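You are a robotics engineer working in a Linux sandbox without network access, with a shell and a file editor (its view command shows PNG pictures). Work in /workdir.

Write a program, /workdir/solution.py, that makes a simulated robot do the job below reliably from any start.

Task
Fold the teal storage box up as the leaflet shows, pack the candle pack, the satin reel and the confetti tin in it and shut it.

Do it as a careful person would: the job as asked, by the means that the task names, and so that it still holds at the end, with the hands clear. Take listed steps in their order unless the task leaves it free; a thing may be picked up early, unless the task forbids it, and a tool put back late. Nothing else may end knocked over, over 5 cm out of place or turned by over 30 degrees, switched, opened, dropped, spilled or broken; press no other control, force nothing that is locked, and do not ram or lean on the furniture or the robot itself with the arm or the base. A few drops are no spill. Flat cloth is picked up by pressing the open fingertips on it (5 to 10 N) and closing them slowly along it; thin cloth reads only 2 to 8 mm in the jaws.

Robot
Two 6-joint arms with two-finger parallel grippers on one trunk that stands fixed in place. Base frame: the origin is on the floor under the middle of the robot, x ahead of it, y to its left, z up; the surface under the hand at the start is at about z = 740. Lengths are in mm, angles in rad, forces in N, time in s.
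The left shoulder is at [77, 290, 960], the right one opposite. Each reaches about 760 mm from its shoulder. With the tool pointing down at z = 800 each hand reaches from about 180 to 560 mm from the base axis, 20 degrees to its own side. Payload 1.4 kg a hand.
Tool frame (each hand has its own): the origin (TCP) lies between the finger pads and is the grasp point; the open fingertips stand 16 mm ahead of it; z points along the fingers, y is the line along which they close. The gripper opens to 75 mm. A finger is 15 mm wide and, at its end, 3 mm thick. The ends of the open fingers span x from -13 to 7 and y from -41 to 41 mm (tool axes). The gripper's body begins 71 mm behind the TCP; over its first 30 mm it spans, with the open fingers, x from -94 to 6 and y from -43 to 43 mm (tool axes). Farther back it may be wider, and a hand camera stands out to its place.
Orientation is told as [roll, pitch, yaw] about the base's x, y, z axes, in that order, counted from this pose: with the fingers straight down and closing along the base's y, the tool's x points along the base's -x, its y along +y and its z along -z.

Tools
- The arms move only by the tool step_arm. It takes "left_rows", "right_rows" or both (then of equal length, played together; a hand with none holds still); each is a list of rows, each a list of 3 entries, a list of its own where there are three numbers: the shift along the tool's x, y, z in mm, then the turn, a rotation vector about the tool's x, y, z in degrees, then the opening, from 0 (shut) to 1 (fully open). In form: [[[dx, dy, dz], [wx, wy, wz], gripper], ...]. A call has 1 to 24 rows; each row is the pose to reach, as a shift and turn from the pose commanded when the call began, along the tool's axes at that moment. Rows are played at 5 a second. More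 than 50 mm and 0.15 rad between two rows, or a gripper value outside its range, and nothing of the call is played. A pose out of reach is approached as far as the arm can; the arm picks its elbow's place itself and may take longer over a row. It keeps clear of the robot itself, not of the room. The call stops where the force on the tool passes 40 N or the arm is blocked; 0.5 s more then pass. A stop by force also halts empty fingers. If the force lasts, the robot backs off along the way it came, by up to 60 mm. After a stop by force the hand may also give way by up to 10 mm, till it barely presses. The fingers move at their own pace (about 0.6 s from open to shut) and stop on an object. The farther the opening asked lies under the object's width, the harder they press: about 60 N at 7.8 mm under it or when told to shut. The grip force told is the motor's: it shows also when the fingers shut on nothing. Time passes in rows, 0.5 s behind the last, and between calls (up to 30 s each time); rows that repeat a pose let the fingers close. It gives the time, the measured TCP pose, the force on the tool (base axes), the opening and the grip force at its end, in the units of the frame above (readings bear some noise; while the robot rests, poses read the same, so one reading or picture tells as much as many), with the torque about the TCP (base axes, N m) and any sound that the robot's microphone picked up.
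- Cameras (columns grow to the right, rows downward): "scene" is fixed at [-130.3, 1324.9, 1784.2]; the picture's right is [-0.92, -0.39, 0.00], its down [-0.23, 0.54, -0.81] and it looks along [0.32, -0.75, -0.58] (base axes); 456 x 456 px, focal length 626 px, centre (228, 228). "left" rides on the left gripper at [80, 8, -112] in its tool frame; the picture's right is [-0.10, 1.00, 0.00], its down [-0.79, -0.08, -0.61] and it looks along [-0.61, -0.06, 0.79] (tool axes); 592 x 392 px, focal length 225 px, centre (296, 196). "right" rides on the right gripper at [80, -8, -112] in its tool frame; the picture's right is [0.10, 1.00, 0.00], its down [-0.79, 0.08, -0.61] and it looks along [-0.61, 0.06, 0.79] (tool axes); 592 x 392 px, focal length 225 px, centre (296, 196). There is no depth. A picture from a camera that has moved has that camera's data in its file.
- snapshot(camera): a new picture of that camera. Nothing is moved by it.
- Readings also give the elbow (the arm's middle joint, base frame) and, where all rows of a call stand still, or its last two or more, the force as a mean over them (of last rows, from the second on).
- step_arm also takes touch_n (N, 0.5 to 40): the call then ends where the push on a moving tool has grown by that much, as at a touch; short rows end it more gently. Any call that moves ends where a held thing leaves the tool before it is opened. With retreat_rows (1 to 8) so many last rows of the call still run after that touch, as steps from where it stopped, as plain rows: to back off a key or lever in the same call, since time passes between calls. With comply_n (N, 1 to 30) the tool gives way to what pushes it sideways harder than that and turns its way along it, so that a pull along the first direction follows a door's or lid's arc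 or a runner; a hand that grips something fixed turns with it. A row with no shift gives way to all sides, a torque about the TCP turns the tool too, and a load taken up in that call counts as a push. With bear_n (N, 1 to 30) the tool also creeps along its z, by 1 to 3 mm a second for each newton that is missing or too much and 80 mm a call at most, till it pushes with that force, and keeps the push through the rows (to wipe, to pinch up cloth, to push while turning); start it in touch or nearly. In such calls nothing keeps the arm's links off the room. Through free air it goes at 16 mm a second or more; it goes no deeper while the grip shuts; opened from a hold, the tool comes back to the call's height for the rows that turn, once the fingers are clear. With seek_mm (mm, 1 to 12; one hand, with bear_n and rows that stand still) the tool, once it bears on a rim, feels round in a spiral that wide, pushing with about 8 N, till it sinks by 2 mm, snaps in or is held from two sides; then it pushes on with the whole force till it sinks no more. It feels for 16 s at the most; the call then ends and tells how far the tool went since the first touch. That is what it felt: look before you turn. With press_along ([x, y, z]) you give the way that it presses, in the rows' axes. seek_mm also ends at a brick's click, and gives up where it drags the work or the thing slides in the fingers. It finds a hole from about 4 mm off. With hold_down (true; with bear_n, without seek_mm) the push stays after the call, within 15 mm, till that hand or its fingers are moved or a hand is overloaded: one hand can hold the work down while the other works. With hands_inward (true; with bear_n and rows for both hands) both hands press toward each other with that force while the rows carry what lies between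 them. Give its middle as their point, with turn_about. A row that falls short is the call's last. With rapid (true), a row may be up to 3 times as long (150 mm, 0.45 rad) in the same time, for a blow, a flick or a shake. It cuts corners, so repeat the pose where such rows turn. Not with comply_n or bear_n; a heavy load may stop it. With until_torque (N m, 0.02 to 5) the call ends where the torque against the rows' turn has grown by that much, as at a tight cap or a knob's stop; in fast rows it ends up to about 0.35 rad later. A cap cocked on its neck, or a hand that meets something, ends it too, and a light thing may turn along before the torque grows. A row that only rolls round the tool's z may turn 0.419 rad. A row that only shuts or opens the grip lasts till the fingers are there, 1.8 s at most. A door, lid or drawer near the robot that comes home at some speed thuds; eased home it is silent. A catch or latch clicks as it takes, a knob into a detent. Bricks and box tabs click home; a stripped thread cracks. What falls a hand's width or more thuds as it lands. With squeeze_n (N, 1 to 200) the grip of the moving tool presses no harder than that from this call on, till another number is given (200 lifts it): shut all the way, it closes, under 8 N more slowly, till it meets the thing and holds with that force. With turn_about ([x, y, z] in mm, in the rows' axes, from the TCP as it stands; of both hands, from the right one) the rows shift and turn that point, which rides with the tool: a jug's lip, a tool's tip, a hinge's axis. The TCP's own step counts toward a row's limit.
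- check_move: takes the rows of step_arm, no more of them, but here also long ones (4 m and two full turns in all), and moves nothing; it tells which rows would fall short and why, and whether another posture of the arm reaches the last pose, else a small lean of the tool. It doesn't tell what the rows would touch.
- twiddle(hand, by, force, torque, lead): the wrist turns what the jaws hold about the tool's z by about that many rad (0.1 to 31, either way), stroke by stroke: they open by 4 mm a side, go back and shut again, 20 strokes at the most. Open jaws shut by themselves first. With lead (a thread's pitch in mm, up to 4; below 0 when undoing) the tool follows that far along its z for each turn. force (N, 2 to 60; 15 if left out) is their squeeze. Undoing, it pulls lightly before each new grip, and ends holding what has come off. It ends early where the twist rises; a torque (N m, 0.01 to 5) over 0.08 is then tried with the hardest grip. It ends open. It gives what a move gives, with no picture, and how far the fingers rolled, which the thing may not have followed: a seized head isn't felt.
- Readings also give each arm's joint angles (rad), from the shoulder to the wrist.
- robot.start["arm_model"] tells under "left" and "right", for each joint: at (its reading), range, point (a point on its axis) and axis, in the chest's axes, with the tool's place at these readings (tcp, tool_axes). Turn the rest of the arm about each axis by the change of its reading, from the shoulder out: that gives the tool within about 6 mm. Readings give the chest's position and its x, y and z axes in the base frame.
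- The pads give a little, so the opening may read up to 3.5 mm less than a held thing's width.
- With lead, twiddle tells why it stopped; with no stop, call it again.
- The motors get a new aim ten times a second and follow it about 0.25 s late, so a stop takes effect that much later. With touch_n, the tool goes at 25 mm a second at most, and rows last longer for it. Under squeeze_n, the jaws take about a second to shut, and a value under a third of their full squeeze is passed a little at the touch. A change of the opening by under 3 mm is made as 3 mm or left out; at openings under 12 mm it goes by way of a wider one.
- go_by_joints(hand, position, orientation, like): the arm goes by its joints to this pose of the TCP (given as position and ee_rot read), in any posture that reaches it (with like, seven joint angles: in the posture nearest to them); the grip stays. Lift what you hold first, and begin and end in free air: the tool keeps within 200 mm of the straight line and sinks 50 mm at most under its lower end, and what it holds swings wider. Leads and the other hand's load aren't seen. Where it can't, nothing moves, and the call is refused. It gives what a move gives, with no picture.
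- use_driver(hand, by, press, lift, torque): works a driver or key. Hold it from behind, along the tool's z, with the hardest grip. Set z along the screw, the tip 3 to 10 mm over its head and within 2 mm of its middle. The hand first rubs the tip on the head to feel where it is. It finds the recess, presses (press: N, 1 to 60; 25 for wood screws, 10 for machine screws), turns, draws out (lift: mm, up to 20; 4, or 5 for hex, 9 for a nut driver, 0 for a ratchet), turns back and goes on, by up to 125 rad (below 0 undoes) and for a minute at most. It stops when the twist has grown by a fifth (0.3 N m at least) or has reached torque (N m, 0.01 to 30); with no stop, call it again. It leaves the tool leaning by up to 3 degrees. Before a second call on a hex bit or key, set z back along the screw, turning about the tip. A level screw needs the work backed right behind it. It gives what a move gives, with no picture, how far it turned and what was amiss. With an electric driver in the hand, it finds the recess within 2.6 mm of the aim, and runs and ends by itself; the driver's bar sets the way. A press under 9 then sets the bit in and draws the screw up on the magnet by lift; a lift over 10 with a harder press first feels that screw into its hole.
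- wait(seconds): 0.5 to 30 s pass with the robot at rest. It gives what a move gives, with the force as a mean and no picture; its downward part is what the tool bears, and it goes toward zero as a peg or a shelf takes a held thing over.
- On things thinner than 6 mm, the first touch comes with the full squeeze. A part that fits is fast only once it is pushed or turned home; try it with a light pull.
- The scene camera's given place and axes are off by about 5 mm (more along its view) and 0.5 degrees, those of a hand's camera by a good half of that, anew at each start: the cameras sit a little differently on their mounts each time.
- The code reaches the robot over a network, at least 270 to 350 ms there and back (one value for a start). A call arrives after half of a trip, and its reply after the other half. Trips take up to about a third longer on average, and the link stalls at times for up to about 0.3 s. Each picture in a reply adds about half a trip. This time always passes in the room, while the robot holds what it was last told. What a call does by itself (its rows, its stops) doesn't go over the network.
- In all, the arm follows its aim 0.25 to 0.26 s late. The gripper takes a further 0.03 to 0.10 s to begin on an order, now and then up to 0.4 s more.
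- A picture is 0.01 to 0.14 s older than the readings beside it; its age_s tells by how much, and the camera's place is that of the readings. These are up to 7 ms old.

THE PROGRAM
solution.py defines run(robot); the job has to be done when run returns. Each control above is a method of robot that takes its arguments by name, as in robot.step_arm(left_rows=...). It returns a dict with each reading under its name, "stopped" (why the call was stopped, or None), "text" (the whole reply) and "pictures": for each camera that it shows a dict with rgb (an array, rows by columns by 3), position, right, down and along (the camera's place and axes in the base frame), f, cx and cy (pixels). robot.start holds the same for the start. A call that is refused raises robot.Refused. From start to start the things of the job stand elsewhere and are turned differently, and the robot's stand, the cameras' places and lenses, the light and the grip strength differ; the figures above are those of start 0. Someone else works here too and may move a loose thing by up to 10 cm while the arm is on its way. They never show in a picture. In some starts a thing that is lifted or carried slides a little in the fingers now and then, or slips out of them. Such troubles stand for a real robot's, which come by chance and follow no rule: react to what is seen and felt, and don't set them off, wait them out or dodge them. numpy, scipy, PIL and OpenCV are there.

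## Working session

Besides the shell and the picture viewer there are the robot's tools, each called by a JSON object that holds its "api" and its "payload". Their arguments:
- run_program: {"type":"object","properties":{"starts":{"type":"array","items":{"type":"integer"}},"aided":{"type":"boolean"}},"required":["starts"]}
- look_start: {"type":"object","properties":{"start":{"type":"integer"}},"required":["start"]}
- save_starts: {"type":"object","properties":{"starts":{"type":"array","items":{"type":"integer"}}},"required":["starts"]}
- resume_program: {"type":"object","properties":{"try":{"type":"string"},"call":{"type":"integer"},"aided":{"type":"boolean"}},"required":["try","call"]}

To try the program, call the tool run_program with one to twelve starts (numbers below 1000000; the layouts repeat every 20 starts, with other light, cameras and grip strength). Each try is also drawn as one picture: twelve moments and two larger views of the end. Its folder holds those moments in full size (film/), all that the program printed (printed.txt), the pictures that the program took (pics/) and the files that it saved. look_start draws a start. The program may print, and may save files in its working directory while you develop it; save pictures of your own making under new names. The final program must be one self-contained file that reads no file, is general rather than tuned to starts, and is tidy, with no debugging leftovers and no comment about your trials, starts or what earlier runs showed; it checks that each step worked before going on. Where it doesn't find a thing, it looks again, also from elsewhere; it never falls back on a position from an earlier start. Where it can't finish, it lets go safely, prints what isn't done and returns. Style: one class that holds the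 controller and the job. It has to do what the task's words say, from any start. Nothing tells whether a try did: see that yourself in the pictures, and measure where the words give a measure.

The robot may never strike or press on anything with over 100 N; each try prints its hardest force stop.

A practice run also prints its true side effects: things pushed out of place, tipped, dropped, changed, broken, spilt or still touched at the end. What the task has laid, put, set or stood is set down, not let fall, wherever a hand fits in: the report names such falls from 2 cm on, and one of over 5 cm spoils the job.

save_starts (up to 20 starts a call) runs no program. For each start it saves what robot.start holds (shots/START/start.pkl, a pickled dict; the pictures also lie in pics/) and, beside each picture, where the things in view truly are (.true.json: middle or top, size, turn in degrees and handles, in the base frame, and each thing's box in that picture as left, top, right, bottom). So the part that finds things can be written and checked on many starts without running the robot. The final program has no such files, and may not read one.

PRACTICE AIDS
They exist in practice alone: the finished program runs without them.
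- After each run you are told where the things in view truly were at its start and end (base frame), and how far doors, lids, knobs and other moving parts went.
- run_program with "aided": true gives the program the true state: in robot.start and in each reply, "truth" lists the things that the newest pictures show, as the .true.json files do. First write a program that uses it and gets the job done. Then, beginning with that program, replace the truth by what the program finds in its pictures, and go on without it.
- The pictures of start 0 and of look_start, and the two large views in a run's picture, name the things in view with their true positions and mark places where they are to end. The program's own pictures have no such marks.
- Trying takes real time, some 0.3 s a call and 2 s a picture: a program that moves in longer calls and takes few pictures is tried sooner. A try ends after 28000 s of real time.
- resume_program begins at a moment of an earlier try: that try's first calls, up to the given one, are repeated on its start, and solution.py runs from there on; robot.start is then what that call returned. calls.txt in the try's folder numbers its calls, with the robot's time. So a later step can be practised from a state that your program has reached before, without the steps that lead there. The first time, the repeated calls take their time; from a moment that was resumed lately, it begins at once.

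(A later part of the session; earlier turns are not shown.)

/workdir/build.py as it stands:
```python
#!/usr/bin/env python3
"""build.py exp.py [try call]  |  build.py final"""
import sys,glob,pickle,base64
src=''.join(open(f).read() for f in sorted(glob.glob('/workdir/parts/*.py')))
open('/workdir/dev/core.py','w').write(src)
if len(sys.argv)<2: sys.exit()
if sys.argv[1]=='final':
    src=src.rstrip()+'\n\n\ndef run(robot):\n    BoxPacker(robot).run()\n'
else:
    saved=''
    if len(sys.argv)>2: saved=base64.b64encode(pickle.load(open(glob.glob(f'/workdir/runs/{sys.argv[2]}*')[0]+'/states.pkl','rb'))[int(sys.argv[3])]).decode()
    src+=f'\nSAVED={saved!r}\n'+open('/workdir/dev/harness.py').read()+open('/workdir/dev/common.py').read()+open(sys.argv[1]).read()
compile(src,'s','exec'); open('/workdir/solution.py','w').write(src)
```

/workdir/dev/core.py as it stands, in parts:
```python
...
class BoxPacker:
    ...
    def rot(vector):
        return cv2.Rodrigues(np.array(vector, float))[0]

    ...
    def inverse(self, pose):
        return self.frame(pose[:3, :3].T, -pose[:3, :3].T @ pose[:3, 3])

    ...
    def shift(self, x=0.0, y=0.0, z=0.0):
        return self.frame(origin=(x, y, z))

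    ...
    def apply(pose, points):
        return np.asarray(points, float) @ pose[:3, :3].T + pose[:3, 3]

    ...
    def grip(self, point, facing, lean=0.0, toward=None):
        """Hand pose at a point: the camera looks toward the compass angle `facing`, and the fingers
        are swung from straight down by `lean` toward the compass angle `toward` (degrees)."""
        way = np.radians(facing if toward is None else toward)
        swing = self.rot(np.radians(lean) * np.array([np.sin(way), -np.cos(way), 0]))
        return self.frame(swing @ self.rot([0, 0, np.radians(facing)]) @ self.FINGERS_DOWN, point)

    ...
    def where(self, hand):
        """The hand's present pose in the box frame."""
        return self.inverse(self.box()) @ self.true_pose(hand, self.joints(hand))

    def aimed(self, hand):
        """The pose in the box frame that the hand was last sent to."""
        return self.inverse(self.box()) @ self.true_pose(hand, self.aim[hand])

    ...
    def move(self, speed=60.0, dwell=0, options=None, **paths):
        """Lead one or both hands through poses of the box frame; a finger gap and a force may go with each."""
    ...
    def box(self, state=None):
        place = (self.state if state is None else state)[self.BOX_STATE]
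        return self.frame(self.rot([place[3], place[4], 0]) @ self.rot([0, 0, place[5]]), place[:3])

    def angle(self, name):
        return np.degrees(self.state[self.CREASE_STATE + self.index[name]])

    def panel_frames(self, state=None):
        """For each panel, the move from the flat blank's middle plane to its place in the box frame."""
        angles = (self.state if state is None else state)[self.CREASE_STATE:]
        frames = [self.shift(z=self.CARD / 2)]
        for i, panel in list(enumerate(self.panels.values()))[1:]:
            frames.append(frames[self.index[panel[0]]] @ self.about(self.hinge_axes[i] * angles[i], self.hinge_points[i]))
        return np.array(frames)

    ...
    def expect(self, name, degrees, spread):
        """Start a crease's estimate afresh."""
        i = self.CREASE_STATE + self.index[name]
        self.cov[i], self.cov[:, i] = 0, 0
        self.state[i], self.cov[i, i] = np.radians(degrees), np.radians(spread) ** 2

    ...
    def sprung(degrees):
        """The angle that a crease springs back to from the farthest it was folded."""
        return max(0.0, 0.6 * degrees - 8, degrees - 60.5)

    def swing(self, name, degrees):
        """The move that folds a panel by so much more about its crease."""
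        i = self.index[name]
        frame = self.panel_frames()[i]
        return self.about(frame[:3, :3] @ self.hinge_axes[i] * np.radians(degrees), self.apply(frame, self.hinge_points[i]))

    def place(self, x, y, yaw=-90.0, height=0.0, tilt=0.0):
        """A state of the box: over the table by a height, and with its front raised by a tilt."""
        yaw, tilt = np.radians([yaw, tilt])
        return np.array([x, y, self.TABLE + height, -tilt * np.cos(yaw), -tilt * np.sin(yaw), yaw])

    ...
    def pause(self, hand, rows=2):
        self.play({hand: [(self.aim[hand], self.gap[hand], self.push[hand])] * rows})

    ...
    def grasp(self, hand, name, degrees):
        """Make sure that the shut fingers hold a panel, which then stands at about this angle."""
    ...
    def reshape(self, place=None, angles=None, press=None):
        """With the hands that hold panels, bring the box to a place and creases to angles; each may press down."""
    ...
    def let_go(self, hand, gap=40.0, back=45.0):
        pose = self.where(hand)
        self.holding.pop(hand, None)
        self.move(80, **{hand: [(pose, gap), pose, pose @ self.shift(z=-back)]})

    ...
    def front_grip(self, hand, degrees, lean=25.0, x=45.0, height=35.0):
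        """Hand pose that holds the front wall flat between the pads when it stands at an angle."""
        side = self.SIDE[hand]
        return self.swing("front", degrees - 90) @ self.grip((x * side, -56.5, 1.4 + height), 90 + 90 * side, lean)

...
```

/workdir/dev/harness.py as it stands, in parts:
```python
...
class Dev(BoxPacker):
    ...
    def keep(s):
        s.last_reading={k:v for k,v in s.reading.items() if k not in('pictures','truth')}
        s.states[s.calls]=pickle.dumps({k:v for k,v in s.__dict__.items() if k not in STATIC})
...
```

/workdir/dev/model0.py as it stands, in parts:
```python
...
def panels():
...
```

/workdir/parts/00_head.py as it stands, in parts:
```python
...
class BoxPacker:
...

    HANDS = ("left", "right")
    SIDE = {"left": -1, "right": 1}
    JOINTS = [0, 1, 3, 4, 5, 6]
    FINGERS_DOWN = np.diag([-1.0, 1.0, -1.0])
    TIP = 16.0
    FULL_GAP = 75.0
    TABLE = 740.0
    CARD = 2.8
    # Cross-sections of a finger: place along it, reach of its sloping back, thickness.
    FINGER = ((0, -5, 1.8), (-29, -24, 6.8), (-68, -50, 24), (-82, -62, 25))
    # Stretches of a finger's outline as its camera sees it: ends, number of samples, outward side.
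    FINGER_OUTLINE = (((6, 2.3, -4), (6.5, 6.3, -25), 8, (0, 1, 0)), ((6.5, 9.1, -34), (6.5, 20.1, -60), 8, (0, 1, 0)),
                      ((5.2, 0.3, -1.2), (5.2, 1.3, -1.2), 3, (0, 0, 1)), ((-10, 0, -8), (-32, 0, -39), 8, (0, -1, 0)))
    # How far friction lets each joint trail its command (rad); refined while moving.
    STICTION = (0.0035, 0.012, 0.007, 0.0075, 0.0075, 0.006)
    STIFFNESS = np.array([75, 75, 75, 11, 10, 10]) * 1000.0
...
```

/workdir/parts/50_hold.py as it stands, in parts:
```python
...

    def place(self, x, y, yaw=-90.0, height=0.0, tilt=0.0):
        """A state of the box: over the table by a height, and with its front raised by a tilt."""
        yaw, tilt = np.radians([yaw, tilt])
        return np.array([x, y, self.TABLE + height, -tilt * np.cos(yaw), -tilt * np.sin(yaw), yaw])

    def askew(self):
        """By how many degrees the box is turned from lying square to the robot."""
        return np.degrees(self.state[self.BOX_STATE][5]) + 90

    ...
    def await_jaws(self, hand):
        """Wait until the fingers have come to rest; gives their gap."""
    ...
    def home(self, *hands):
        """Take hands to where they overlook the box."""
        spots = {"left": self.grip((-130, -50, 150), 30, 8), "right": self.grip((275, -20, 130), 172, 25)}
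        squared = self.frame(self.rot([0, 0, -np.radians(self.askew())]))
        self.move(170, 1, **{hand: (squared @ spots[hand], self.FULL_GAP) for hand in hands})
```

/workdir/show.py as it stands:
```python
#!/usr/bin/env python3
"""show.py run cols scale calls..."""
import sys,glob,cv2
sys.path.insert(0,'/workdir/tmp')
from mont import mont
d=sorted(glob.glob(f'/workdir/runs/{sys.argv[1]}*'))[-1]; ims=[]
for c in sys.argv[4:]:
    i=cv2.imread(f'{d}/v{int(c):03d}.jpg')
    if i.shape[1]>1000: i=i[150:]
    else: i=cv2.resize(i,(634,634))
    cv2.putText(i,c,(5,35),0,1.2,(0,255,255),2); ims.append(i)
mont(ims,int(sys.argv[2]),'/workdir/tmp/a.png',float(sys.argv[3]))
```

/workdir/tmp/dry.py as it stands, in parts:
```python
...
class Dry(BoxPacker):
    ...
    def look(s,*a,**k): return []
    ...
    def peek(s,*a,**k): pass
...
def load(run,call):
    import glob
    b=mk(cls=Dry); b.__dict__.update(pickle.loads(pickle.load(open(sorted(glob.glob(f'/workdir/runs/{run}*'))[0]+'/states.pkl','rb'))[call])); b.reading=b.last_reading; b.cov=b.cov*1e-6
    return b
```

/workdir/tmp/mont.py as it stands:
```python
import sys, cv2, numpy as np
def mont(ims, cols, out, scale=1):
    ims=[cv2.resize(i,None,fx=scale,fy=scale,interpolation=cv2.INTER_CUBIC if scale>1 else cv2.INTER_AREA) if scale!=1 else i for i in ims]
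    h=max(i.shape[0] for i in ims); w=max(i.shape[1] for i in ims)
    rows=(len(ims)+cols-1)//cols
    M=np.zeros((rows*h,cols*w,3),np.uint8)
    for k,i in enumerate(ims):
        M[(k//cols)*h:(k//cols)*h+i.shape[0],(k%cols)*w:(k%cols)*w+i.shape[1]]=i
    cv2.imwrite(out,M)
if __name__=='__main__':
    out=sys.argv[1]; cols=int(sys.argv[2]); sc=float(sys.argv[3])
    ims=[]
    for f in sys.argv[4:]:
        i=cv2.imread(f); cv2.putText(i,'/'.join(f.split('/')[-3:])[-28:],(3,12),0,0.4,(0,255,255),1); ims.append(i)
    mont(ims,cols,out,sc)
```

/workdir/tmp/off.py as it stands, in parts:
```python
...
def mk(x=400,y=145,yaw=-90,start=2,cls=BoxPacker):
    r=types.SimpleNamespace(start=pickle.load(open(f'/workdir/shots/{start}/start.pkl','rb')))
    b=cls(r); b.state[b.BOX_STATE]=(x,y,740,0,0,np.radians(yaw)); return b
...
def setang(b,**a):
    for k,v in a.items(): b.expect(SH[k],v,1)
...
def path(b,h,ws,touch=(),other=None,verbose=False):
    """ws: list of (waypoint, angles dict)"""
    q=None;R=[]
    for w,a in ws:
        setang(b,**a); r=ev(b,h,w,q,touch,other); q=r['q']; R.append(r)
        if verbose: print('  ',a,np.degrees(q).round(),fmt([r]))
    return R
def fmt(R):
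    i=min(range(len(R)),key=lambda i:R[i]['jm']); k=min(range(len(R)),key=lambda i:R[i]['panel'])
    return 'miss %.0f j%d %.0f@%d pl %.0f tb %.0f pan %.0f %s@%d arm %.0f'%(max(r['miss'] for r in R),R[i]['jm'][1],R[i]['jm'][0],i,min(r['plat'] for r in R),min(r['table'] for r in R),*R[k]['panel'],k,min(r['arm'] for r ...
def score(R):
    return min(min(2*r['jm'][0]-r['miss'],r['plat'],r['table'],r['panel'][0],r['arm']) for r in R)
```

```bash
cd /workdir && ./L 0 | cut -c1-260
```

```text
/workdir/runs/037_start0
[25] l224/240 box 391,140,741 y-102 t0 F=15 |T box 388,137,742 y-102 t0 F=15
[28] jaws l [-45.1 -75.1  44.1] off[-5.1 -1.9  1.3] F[-2 -1  0] g3.3
[32] l232/259 r308/471 box 397,141,741 y-103 t0 F=62 |T box 394,137,742 y-103 t0 F=61
[35] l130/143 r237/371 box 398,152,741 y-91 t0 F=88 |T box 396,147,743 y-91 t1 F=87
[38] l89/92 r348/476 box 399,151,741 y-91 t0 F=112 |T box 397,147,742 y-91 t0 F=113
[41] l218/246 r294/486 box 395,153,741 y-91 t0 F=59 |T box 392,150,742 y-91 t0 F=60
[41] FRONT
[44] l201/254 r207/321 box 363,160,818 y-100 t16 F=44 |T box 360,156,818 y-101 t16 F=43
[46] r44/66 box 364,160,818 y-100 t16 F=44 |T box 361,156,819 y-101 t16 F=43
[48] jaws r [125.7  75.9  20.7] off[ 1.7 -3.1  1.7] F[-2  3  0] g2.4
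[50] l219/254 r33/53 box 359,162,821 y-101 t12 B=31 F=45 |T box 355,158,819 y-102 t11 B=29 F=51 Rbe=1
[53] l105/158 r92/130 box 369,160,817 y-95 t12 B=85 F=53 |T box 366,155,816 y-96 t12 B=86 F=53
[56] l23/37 r15/47 box 381,165,825 y-89 t15 B=146 F=50 |T box 377,162,825 y-91 t10 B=137 F=60 Rbe=-3 lid=-3
[59] l112/149 r117/134 box 384,160,810 y-89 t5 B=79 F=60 |T box 381,157,809 y-89 t5 B=79 F=60 Lo=-1
[64] l90/115 r148/277 box 385,161,741 y-90 t0 B=63 F=90 |T box 382,156,742 y-91 t0 B=63 F=88 Lbe=-1
[64] end 99.4 cpu 4
```

```bash
cd /workdir/tmp; ls -lt *.py | head -12; cat r3.py | head -60
```

```text
-rw-r--r-- 1 agent agent  113 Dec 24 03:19 d2.py
-rw-r--r-- 1 agent agent 2212 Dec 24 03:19 dry.py
-rw-r--r-- 1 agent agent  655 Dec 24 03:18 d3.py
-rw-r--r-- 1 agent agent  250 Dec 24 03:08 d1.py
-rw-r--r-- 1 agent agent  703 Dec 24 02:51 st.py
-rw-r--r-- 1 agent agent  507 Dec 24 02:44 r3.py
-rw-r--r-- 1 agent agent 5232 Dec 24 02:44 off.py
-rw-r--r-- 1 agent agent  712 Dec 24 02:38 r2.py
-rw-r--r-- 1 agent agent  662 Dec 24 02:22 r1.py
-rw-r--r-- 1 agent agent 3256 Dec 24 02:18 col.py
-rw-r--r-- 1 agent agent 1302 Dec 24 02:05 kp.py
-rw-r--r-- 1 agent agent  968 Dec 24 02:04 jj.py
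from off import *
import itertools
def G(b,s,a,x,r,mu,facing):
    roll=lambda a:b.about([s*np.radians(a),0,0],np.array([0,s*56.5,1.4]))
    return roll(a-90)@b.grip((x,s*56.5,1.4+r),facing,mu,0)
for X in(330,360,390):
 for yaw in(-105,-90):
  b=mk(X,155,yaw)
  for mu in (35,45,55):
    setang(b,F=60); o=''
    for a in (30,40,50,60,70,90,120,135,145,150):
        R=path(b,'right',[((G(b,1,a,118,35,-mu,180),3),{'B':a})],touch=('B','Rbe'))
        o+=' %d:%.0f'%(a,score(R))
    print(X,yaw,mu,o,fmt(R))
```

```bash
cd /workdir && cat > parts/70_sides.py <<'E'

    # ------------------------------------------------------------------ side walls

    def take_front(self, hand):
        """Take hold of the standing front wall from the hand's own side."""
        degrees = max(self.angle("front"), 62)
        held = self.front_grip(hand, degrees, 35)
        around = self.frame(held[:3, :3], self.front_grip(hand, self.angle("front"))[:3, 3])
        self.move(140, **{hand: (self.shift(0, -22, 40) @ around, 44)})
        self.look(hand)
        self.move(50, 3, **{hand: [around, (held, 0)]})
        self.grasp(hand, "front", degrees)

    def poke(self, name, spot, degrees, attitude, clear=0.0):
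        """Pose, gap and force with which the shut fingertips hold a spot of a panel at an angle from outside."""
        i = self.index[name]
        frame = self.swing(name, degrees - self.angle(name)) @ self.panel_frames()[i]
        inward = frame[:3, 2]
        tip = max((attitude[:3, :3] @ (x, y, 0) for x in (-5, 6.5) for y in (-1.8, 1.8)), key=inward.dot)
        point = self.apply(frame, (*spot, -self.CARD / 2 - clear - inward @ tip))
        lever = (spot - self.hinge_points[i, :2]) @ self.panels[name][1]
        length = np.ptp(np.array(self.panels[name][3]) @ self.hinge_axes[i, :2])
        force = 0 if clear else self.CREASE_STIFFNESS * length * (degrees - self.sprung(degrees)) / lever
        return self.frame(attitude[:3, :3], point), 0, force * inward

    def fold_ear(self, hand, wall):
        """Push an ear far into the box, so that it stays turned in."""
        name, side, row = f"{hand} {wall} ear", self.SIDE[hand], self.panels[wall][1][1]
        spot, attitude = (132 * side, 84 * row), self.grip((0, 0, 0), 90 + 90 * side, 42)
        start = self.angle(name)
        ready = self.poke(name, spot, start, attitude, 16)[0]
        self.move(150, **{hand: [(self.shift(45 * side, 0, 45) @ ready, 0), ready]})
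        self.move(60, 1, **{hand: [self.poke(name, spot, a, attitude) for a in np.linspace(start, 140, 9)]})
        self.peek("left", "right", tag="pushed")
        self.move(90, **{hand: [self.poke(name, spot, a, attitude, clear) for a, clear in ((115, 1), (90, 1), (65, 12))]})
        self.move(150, **{hand: self.shift(45 * side, 0, 45) @ self.aimed(hand)})
        self.expect(name, 72, 10)
        self.look("left", "right")
E
sed -i 's/^    CARD = 2.8$/    CARD = 2.8\n    # Torque of a crease (N mm) per mm of its length and degree that it would spring back.\n    CREASE_STIFFNESS = 0.023/' parts/00_head.py
./build.py; cd tmp; cat >> dry.py <<'E'
def _poke(s,loc,keep):
    k=s.index[loc['name']]; p=s.apply(s.inverse(s.panel_frames(keep)[k]),s.where(loc['hand'])[:3,3])-s.hinge_points[k]
    if np.any(s.push[loc['hand']]): s.state[s.CREASE_STATE+k]=keep[s.CREASE_STATE+k]+np.arctan2(p[2]+5,p[:2]@s.panels[loc['name']][1])
Dry.follow['fold_ear']=_poke
E
cat > code.txt <<'E'
d.reshape(angles={'front':55}); d.let_go('left',back=25); d.peek('left','right')
d.pause('left',24); d.pause('left',24); d.peek('left','right')
d.take_front('left'); d.reshape(d.place(385,160),{'front':90},{'left':2}); d.look('left','right')
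d.fold_ear('right','front'); d.fold_ear('right','back'); d.peek('left','right','scene')
E
cat > d2.py <<'E'
from dry import *
d=load(sys.argv[1],int(sys.argv[2])); d.lim['j']=8; d.lim['pan']=4
exec(open('code.txt').read())
E
cat > ../D <<'E'
#!/bin/bash
# D "code" try call : dry run, then build
cd /workdir; ./build.py; echo "$1" > tmp/code.txt; (cd tmp; python3 d2.py $2 $3 2>&1 | cut -c1-170 | tail -${N:-14}); ./B "$1" $2 $3
E
chmod +x ../D; ../D "$(cat code.txt)" 037 64
```

```text
take_front:move(140, **{hand: (self.sh l j3 5@2 pl 26 tb 81 pan 55 F/fing@3 arm 99
take_front:move(50, 3, **{hand: [aroun l j3 5@0 pl 34 tb 43 pan 7 F/fing@3 arm 99
pause:play({hand: [(self.aim[hand l j3 7@0 pl 45 tb 55 pan 7 F/fing@0 arm 99
fold_ear:move(150, **{hand: [(self.s r j5 52@2 pl 174 tb 35 pan -1 Rw/body@3 arm 145
fold_ear:move(60, 1, **{hand: [self. r j5 54@0 pl 203 tb 39 pan -1 Rw/body@0 arm 65
```

```bash
cd /workdir/tmp; cat > d3.py <<'E'
from off import *
import itertools
for h,Y in(('right',160),('left',60)):
  s=1 if h=='right' else -1; S=h[0].upper(); res=[]
  for fac,lean,tow in itertools.product((0,20,35,50,65),(30,40,50),(-25,0,20)):
    sc=[]
    for B in (62,88):
      b=mk(385,Y,-90); setang(b,F=90,B=B)
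      att=b.grip((0,0,0),90+s*(90+fac),lean,90+s*(90+tow))
      ws=[(b.poke(h+' back ear',(132*s,84),a,att,c),{S+'be':a}) for a,c in [(0,16)]+[(a,0) for a in range(0,141,20)]]
      R=path(b,h,ws,touch=(S+'be',)); sc.append((score(R),fmt(R)))
    res.append((min(sc)[0],fac,lean,tow,sc[0][1],sc[1][1]))
  for r in sorted(res)[::-1][:6]: print(h,'%.0f'%r[0],*r[1:])
E
python3 d3.py
```

```text
right 6 35 50 -25 miss 0 j6 38@0 pl 128 tb 33 pan 15 Rbe/fing@0 arm 99 miss 0 j6 38@0 pl 105 tb 45 pan 6 Rfe/body@7 arm 99
right 6 65 50 0 miss 0 j6 3@0 pl 148 tb 32 pan 17 Rbe/fing@0 arm 99 miss 0 j6 3@0 pl 131 tb 45 pan 9 Rw/body@8 arm 99
right 2 65 40 -25 miss 0 j6 5@0 pl 126 tb 41 pan 12 F/fing@8 arm 99 miss 0 j6 6@0 pl 109 tb 54 pan 2 F/fing@8 arm 99
right 2 50 40 -25 miss 0 j6 21@0 pl 128 tb 40 pan 14 Rbe/fing@0 arm 99 miss 0 j6 21@0 pl 111 tb 53 pan 2 Rw/body@0 arm 99
right 1 65 40 0 miss 2 j6 2@0 pl 148 tb 40 pan 13 Rw/cam@8 arm 99 miss 0 j6 2@0 pl 131 tb 53 pan 4 Rw/body@0 arm 99
right 1 20 50 -25 miss 0 j6 52@0 pl 139 tb 30 pan 15 Rbe/fing@0 arm 99 miss 0 j3 50@4 pl 117 tb 42 pan 1 Rw/body@0 arm 99
left 7 35 50 -25 miss 0 j6 6@0 pl 131 tb 33 pan 15 Lbe/fing@0 arm 99 miss 0 j6 6@0 pl 113 tb 45 pan 7 Lfe/body@7 arm 99
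left 2 20 50 -25 miss 0 j6 22@0 pl 144 tb 30 pan 15 Lbe/fing@0 arm 99 miss 0 j6 22@0 pl 125 tb 42 pan 2 Lw/body@0 arm 99
left 0 35 40 -25 miss 0 j6 6@0 pl 137 tb 40 pan 14 Lbe/fing@0 arm 99 miss 0 j6 6@0 pl 119 tb 53 pan 0 Lw/body@0 arm 99
left -1 0 50 -25 miss 0 j3 36@6 pl 164 tb 18 pan 16 Lbe/fing@0 arm 99 miss 0 j3 32@6 pl 142 tb 30 pan -1 Lw/fing@0 arm 99
left -1 35 30 -25 miss 0 j6 7@0 pl 144 tb 47 pan 12 Lw/body@0 arm 99 miss 0 j6 7@0 pl 125 tb 59 pan -1 Lw/body@1 arm 99
left -1 20 40 -25 miss 0 j6 21@0 pl 152 tb 41 pan 14 Lbe/fing@0 arm 99 miss 0 j6 21@0 pl 133 tb 53 pan -1 Lw/fing@0 arm 99
```

```bash
cd /workdir && python3 - <<'E'
p='parts/70_sides.py'; s=open(p).read()
s=s.replace('''        spot, attitude = (132 * side, 84 * row), self.grip((0, 0, 0), 90 + 90 * side, 42)
''','''        facing, lean, toward = (90, 44, 90) if wall == "front" else (122, 50, 65)
        spot, attitude = (132 * side, 84 * row), self.grip((0, 0, 0), 90 + facing * side, lean, 90 + toward * side)
''')
s=s.replace('degrees = max(self.angle("front"), 62)','degrees = max(self.angle("front"), 68)')
open(p,'w').write(s)
E
./D "$(cat tmp/code.txt)" 037 64
```

```text
(no output)
```

{"api": "resume_program", "payload": {"try": "037_start0", "call": 64, "aided": true}}

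```text
start 0: the program ran to its end; ended at 156 s after 34 calls; force stops 0; side effects: box front is still touched; picture: runs/038_start0/film.png
truly, at the start (base frame, mm): teal storage box middle [388.0, 138.0, 741.0], turned -102.0 degrees; candle pack middle [543.0, -152.0, 753.0], turned -80.0 degrees; teal storage box inside top [392.0, 137.0, 743.0], turned -102.0 degrees; satin reel middle [448.0, -162.0, 754.0], turned -93.0 degrees; confetti tin middle [369.0, -172.0, 754.0], turned -73.0 degrees; parts tray middle [463.0, -161.0, 745.0], turned -83.0 degrees; teal storage box front wall middle [303.0, 156.0, 741.0], turned to 0.0 degrees (shut 90.0, open 0.0); teal storage box right inner wall middle [347.0, -49.0, 741.0], turned to 0.0 degrees (shut 90.0, open 0.0); teal storage box right front ear middle [280.0, 44.0, 741.0], turned to -0.0 degrees (shut 90.0, open 0.0); teal storage box right wall top middle [354.0, -17.0, 741.0], turned to 0.0 degrees (shut 90.0, open 0.0); teal storage box right outer wall middle [361.0, 16.0, 741.0], turned to -0.0 degrees (shut 90.0, open 0.0); teal storage box left front ear middle [329.0, 268.0, 741.0], turned to -0.0 degrees (shut 90.0, open 0.0); teal storage box right back ear middle [447.0, 7.0, 741.0], turned to 0.0 degrees (shut 90.0, open 0.0); teal storage box back wall middle [473.0, 119.0, 741.0], turned to -0.0 degrees (shut 90.0, open 0.0); teal storage box left outer wall middle [414.0, 259.0, 741.0], turned to -0.0 degrees (shut 90.0, open 0.0); teal storage box left wall top middle [421.0, 292.0, 741.0], turned to 0.0 degrees (shut 90.0, open 0.0)
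truly, at the end (base frame, mm): teal storage box middle [385.0, 160.0, 742.0], turned -89.0 degrees; candle pack middle [543.0, -152.0, 753.0], turned -80.0 degrees; teal storage box inside top [389.0, 160.0, 743.0], turned -89.0 degrees; satin reel middle [448.0, -162.0, 754.0], turned -93.0 degrees; confetti tin middle [369.0, -172.0, 754.0], turned -73.0 degrees; teal storage box front wall middle [328.0, 159.0, 772.0], turned to 88.5 degrees (shut 90.0, open 0.0); teal storage box left front ear middle [325.0, 274.0, 772.0], turned to 0.0 degrees (shut 90.0, open 0.0); teal storage box right inner wall middle [389.0, -31.0, 742.0], turned to -0.0 degrees (shut 90.0, open 0.0); teal storage box right wall top middle [388.0, 2.0, 742.0], turned to 0.6 degrees (shut 90.0, open 0.0); teal storage box right back ear middle [435.0, 65.0, 778.0], turned to 76.0 degrees (shut 90.0, open 0.0); teal storage box left outer wall middle [382.0, 284.0, 743.0], turned to 0.1 degrees (shut 90.0, open 0.0); teal storage box right lid wing middle [496.0, 57.0, 846.0], turned to 0.6 degrees (shut 90.0, open 0.0); teal storage box right outer wall middle [388.0, 36.0, 742.0], turned to 0.4 degrees (shut 90.0, open 0.0); teal storage box right front ear middle [354.0, 66.0, 771.0], turned to 81.7 degrees (shut 90.0, open 0.0); teal storage box left wall top middle [382.0, 318.0, 743.0], turned to -0.1 degrees (shut 90.0, open 0.0); teal storage box back wall middle [455.0, 161.0, 769.0], turned to 63.7 degrees (shut 90.0, open 0.0)
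truly, parts that move: teal storage box front wall turns from 90 (shut) to 0 (open) degrees: 0 at the start, 0 to 113.3 on the way, 88.5 at the end; teal storage box right inner wall turns from 90 (shut) to 0 (open) degrees: 0 at the start, 0 to 0 on the way, -0 at the end; teal storage box right front ear turns from 90 (shut) to 0 (open) degrees: -0 at the start, -0 to 150.7 on the way, 81.7 at the end; teal storage box right wall top turns from 90 (shut) to 0 (open) degrees: 0 at the start, 0 to 0.7 on the way, 0.6 at the end; teal storage box right outer wall turns from 90 (shut) to 0 (open) degrees: -0 at the start, -0.2 to 0.7 on the way, 0.4 at the end; teal storage box left front ear turns from 90 (shut) to 0 (open) degrees: -0 at the start, -0 to -0 on the way, 0 at the end; teal storage box right back ear turns from 90 (shut) to 0 (open) degrees: 0 at the start, -7.6 to 140.7 on the way, 76 at the end; teal storage box back wall turns from 90 (shut) to 0 (open) degrees: -0 at the start, -0.1 to 86.2 on the way, 63.7 at the end
```

```bash
cd /workdir && ./L 0 | cut -c1-260
```

```text
/workdir/runs/038_start0
[68]  box 382,158,741 y-90 t0 B=64 F=55 Lbe=-1 | l [-43.  -99.5  61.4] off[-1.8 -0.6 -0.7] F[ 1  1 -4] g40.5 | r [277.9 -19.4 129.7] off[ 0.1  0.3 -0.5] F[-1  2  0] g75.0
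[72]  box 382,158,741 y-90 t0 B=64 F=55 Lbe=-1 | l [ -43.  -100.    61.6] off[-1.9 -1.1 -0.5] F[ 2  1 -2] g40.5 | r [277.9 -20.2 129.4] off[ 0.1 -0.5 -0.8] F[-1  3 -2] g75.0
[74] l184/220 box 386,163,741 y-90 t0 B=63 F=55 Lbe=-1 |T box 382,158,741 y-90 t0 B=64 F=55 Lbe=-1
[76] jaws l [-43.5 -64.7  37.1] off[1.5 4.9 3.3] F[ 0 -2  1] g2.4
[79] l164/206 r149/262 box 390,160,741 y-90 t0 B=63 F=88 Lbe=-1 |T box 386,156,742 y-90 t0 B=62 F=88 Lbe=-1
[83] pushed box 386,157,742 y-90 t0 B=62 F=87 Lbe=-1 Rfe=150 | l [-45.2 -59.3  39.2] off[-1.2  2.2 -1.4] F[-1 -2  2] g2.4 | r [ 56.2 -33.5  30.5] off[-4.8 -6.9  0.6] F[2 0 1] g0.0
[87] l167/220 r268/390 box 391,160,741 y-90 t0 B=63 F=88 Lbe=-1 Rfe=71 |T box 386,156,742 y-90 t0 B=62 F=87 Lbe=-1 Rfe=81
[91] pushed box 385,160,742 y-89 t0 B=63 F=88 Rbe=140 Rfe=81 | l [-47.  -60.9  38.9] off[-3.3  0.6 -1.6] F[-1 -2  2] g2.4 | r [60.4 49.  44.9] off[0.6 5.8 5.6] F[ 4 -2  2] g0.0
[95] l118/191 r301/411 box 391,160,741 y-89 t0 B=64 F=89 Lbe=-1 Rbe=61 Rfe=82 |T box 385,160,742 y-89 t0 B=63 F=88 Rbe=76 Rfe=81
[98]  box 385,160,742 y-89 t0 B=63 F=88 Rbe=76 Rfe=81 | l [-46.3 -61.1  39.1] off[-3.2  0.8 -1.5] F[-1 -2  1] g2.4 | r [171.3  40.4  84.4] off[-0.8  0.2 -0.4] F[-2  3 -1] g0.0
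[98] end 153.6 cpu 2
```

```bash
cd /workdir && ./show.py 038 2 0.7 86 87 94 95
```

```text
(no output)
```

View /workdir/tmp/a.png

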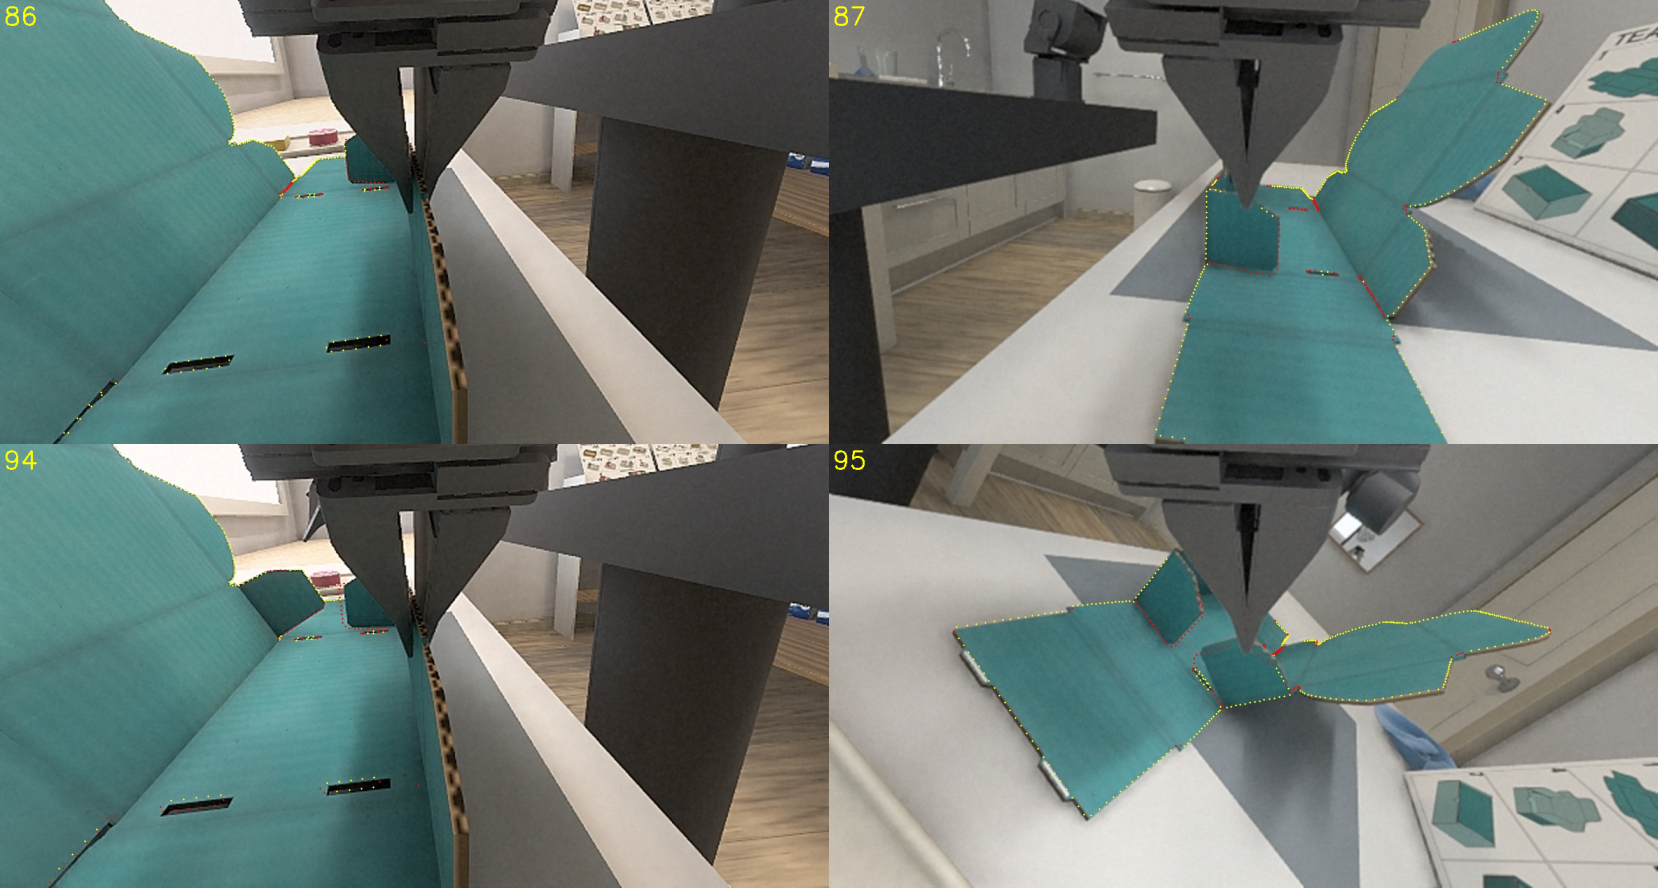

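```bash
cd /workdir && python3 - <<'E'
p='parts/50_hold.py'; s=open(p).read()
a=s.index('    def place('); b=s.index('    def askew')
s=s[:a]+'''    def place(self, x, y, yaw=-90.0, height=0.0, tilt=0.0, roll=0.0):
        """A state of the box: over the table by a height, its front raised by a tilt and its right side by a roll."""
        lean = self.rot([0, 0, np.radians(yaw)]) @ np.radians([-tilt, -roll, 0])
        return np.array([x, y, self.TABLE + height, lean[0], lean[1], np.radians(yaw)])

'''+s[b:]
open(p,'w').write(s)
E
cat >> parts/70_sides.py <<'E'

    def roll_side(self, hand):
        """Lift a side flap, lead it over the ears with one finger while the other backs its outer wall, and pinch it home."""
        side, holder = self.SIDE[hand], next(iter(self.holding))
        x, y = self.state[self.BOX_STATE][:2]

        def led(x, z, lean, gap, force=(0, 0)):
            attitude = self.rot([0, np.radians(lean) * side, 0]) @ self.grip((0, 0, 0), 90, 20)[:3, :3]
            return (self.frame(attitude, (x * side, -4, z)) @ self.shift(y=-side * gap / 2), gap,
                    np.array([force[0] * side, 0, force[1]]))

        self.reshape(self.place(x, y, -90, 19, 0, 12 * side))
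        flat = self.inverse(self.box()) @ self.frame(self.rot([0, 0, -np.pi / 2]), (x, y, self.TABLE))
        self.move(150, **{hand: (flat @ led(255, 110, 48, 0)[0], 0)})
        self.look("left", "right")
        self.move(70, **{hand: [flat @ led(x, z, 50, 0)[0] for x, z in ((240, 45), (200, 32))]})
        self.reshape(self.place(x, y), {"front": 92}, {holder: 4})
        self.peek("left", "right", tag="under")
        self.move(70, **{hand: [led(180, 70, 50, 0), led(150, 97, 50, 30), led(112, 108, 50, 69), led(76, 102, 50, 69)]})
        self.peek("left", "right", tag="up")
        for step in (led(48, 84, 47, 69, (-2, 0)), led(45, 63, 25, 55, (-2, -1.5)), led(52, 40, 10, 44, (-1, -2)), led(62, 30, 0, 33)):
            self.move(50, **{hand: step})
            self.peek("left", "right", tag="step")
        self.move(30, 4, **{hand: (led(90, 24, 0, 0)[0], 0)})
        self.await_jaws(hand)
        self.peek("left", "right", tag="shut")
        self.let_go(hand)
        self.peek("left", "right", tag="open")
E
./D "d.move(100,right=d.shift(60,0,60)@d.aimed('right')); d.roll_side('right')" 038 98
```

```text
roll_side:move(70, **{hand: [flat @ l r j3 40@2 pl 71 tb 47 pan 3 Ri/fing@4 arm 249
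```

{"api": "resume_program", "payload": {"try": "038_start0", "call": 98, "aided": true}}

```text
start 0: the program ran to its end; ended at 186 s after 22 calls; force stops 0; side effects: box front is still touched; box right side is still touched; box right inner is still touched; picture: runs/039_start0/film.png
truly, at the start (base frame, mm): teal storage box middle [388.0, 138.0, 741.0], turned -102.0 degrees; candle pack middle [543.0, -152.0, 753.0], turned -80.0 degrees; teal storage box inside top [392.0, 137.0, 743.0], turned -102.0 degrees; satin reel middle [448.0, -162.0, 754.0], turned -93.0 degrees; confetti tin middle [369.0, -172.0, 754.0], turned -73.0 degrees; parts tray middle [463.0, -161.0, 745.0], turned -83.0 degrees; teal storage box front wall middle [303.0, 156.0, 741.0], turned to 0.0 degrees (shut 90.0, open 0.0); teal storage box right inner wall middle [347.0, -49.0, 741.0], turned to 0.0 degrees (shut 90.0, open 0.0); teal storage box right front ear middle [280.0, 44.0, 741.0], turned to -0.0 degrees (shut 90.0, open 0.0); teal storage box right wall top middle [354.0, -17.0, 741.0], turned to 0.0 degrees (shut 90.0, open 0.0); teal storage box right outer wall middle [361.0, 16.0, 741.0], turned to -0.0 degrees (shut 90.0, open 0.0); teal storage box left front ear middle [329.0, 268.0, 741.0], turned to -0.0 degrees (shut 90.0, open 0.0); teal storage box right back ear middle [447.0, 7.0, 741.0], turned to 0.0 degrees (shut 90.0, open 0.0); teal storage box back wall middle [473.0, 119.0, 741.0], turned to -0.0 degrees (shut 90.0, open 0.0); teal storage box left outer wall middle [414.0, 259.0, 741.0], turned to -0.0 degrees (shut 90.0, open 0.0); teal storage box left wall top middle [421.0, 292.0, 741.0], turned to 0.0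 degrees (shut 90.0, open 0.0)
truly, at the end (base frame, mm): teal storage box middle [390.0, 161.0, 742.0], turned -90.0 degrees; candle pack middle [543.0, -152.0, 753.0], turned -80.0 degrees; teal storage box inside top [394.0, 161.0, 743.0], turned -90.0 degrees; satin reel middle [448.0, -162.0, 754.0], turned -93.0 degrees; confetti tin middle [369.0, -172.0, 754.0], turned -73.0 degrees; teal storage box right wall top middle [390.0, 71.0, 806.0], turned to 33.7 degrees (shut 90.0, open 0.0); teal storage box right inner wall middle [390.0, 96.0, 789.0], turned to 95.1 degrees (shut 90.0, open 0.0); teal storage box right outer wall middle [389.0, 68.0, 772.0], turned to 90.4 degrees (shut 90.0, open 0.0); teal storage box right front ear middle [359.0, 72.0, 770.0], turned to 90.9 degrees (shut 90.0, open 0.0); teal storage box front wall middle [335.0, 162.0, 772.0], turned to 91.6 degrees (shut 90.0, open 0.0); teal storage box right back ear middle [437.0, 72.0, 779.0], turned to 92.9 degrees (shut 90.0, open 0.0); teal storage box left front ear middle [335.0, 277.0, 771.0], turned to 0.0 degrees (shut 90.0, open 0.0); teal storage box left outer wall middle [391.0, 285.0, 742.0], turned to 0.7 degrees (shut 90.0, open 0.0); teal storage box back wall middle [460.0, 161.0, 769.0], turned to 63.5 degrees (shut 90.0, open 0.0); teal storage box right lid wing middle [499.0, 56.0, 846.0], turned to 0.6 degrees (shut 90.0, open 0.0); teal storage box left wall top middle [391.0, 319.0, 742.0], turned to 1.3 degrees (shut 90.0, open 0.0)
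truly, parts that move: teal storage box front wall turns from 90 (shut) to 0 (open) degrees: 0 at the start, 0 to 92.4 on the way, 91.6 at the end; teal storage box right inner wall turns from 90 (shut) to 0 (open) degrees: 0 at the start, 0 to 95.1 on the way, 95.1 at the end; teal storage box right front ear turns from 90 (shut) to 0 (open) degrees: -0 at the start, -0 to 150.7 on the way, 90.9 at the end; teal storage box right wall top turns from 90 (shut) to 0 (open) degrees: 0 at the start, 0 to 58.8 on the way, 33.7 at the end; teal storage box right outer wall turns from 90 (shut) to 0 (open) degrees: -0 at the start, -0 to 90.7 on the way, 90.4 at the end; teal storage box left front ear turns from 90 (shut) to 0 (open) degrees: -0 at the start, -0 to -0 on the way, 0 at the end; teal storage box right back ear turns from 90 (shut) to 0 (open) degrees: 0 at the start, -7.6 to 140.7 on the way, 92.9 at the end; teal storage box back wall turns from 90 (shut) to 0 (open) degrees: -0 at the start, -0 to 64 on the way, 63.5 at the end
```

```bash
cd /workdir && ./L 0 | cut -c1-260
```

```text
/workdir/runs/039_start0
[103] l150/205 r267/360 box 390,164,760 y-89 t8 B=63 F=87 Lbe=-1 Rbe=76 Rfe=82 |T box 384,160,761 y-90 t8 B=63 F=89 Lbe=-1 Lo=2 Lt=5 Rfe=81
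[107] under box 390,160,742 y-91 t0 B=63 F=91 Lt=1 Rbe=75 Rfe=81 Ri=8 Ro=8 Rt=8 | l [-44.6 -54.3  38.8] off[-2.   1.6 -1.2] F[-2 -3  3] g2.6 | r [199.4   1.4  15. ] off[ 0.9 -0.7 -1.7] F[ 3 -1  2] g0.0
[110] up box 389,160,742 y-91 t0 B=63 F=92 Lt=1 Rbe=90 Rfe=89 Ri=10 Ro=90 Rt=16 | l [-45.2 -54.6  38.3] off[-2.6  1.3 -1.7] F[-2 -1  4] g2.4 | r [99.6 -4.1 77.8] off[ 1.5 -0.1  2.3] F[ 3 -1  3] g68.9
[113] step box 389,161,742 y-91 t0 B=63 F=92 Lbe=-1 Lt=1 Rbe=96 Rfe=90 Ri=12 Ro=90 Rt=49 | l [-45.1 -54.4  37.8] off[-2.5  1.4 -2.2] F[-3 -2  3] g2.4 | r [70.1 -3.1 66.7] off[-1.4  0.9  8. ] F[ 7 -4  3] g69.1
[116] step box 389,161,741 y-90 t0 B=63 F=92 Lbe=-1 Lt=1 Rbe=99 Rfe=90 Ri=33 Ro=90 Rt=58 | l [-45.5 -54.5  37.7] off[-2.9  1.4 -2.3] F[-3 -1  4] g2.4 | r [68.1 -2.8 56.7] off[-1.9  1.2  5.3] F[ 7 -3  3] g54.6
[119] step box 390,161,741 y-90 t0 B=63 F=91 Lbe=-1 Lt=1 Rbe=95 Rfe=98 Ri=68 Ro=90 Rt=45 | l [-45.5 -54.5  37.7] off[-2.9  1.4 -2.3] F[-2 -4  6] g2.6 | r [70.8 -2.2 50.4] off[-2.8  1.8 14.2] F[ 7 -5  6] g44.7
[120] !! ['stopped in row 2 (right hand): the held thing left the tool; the commanded pose is now the measured one']
[120] d.move(100,right=d.shift(60,0,60)@d.aimed('right')); d.roll_side('right') / self.move(50, **{hand: step}) / self.play({h: t + t[-1:] * dwell for h, t in tracks.items()}, **(options or {})) / s.keep(); return super().play(*a,**k) / self.step(rows, options
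[120] end 185.9 cpu 1
```

```bash
cd /workdir && ./show.py 039 3 0.55 109 112 118 110 113 119
```

```text
(no output)
```

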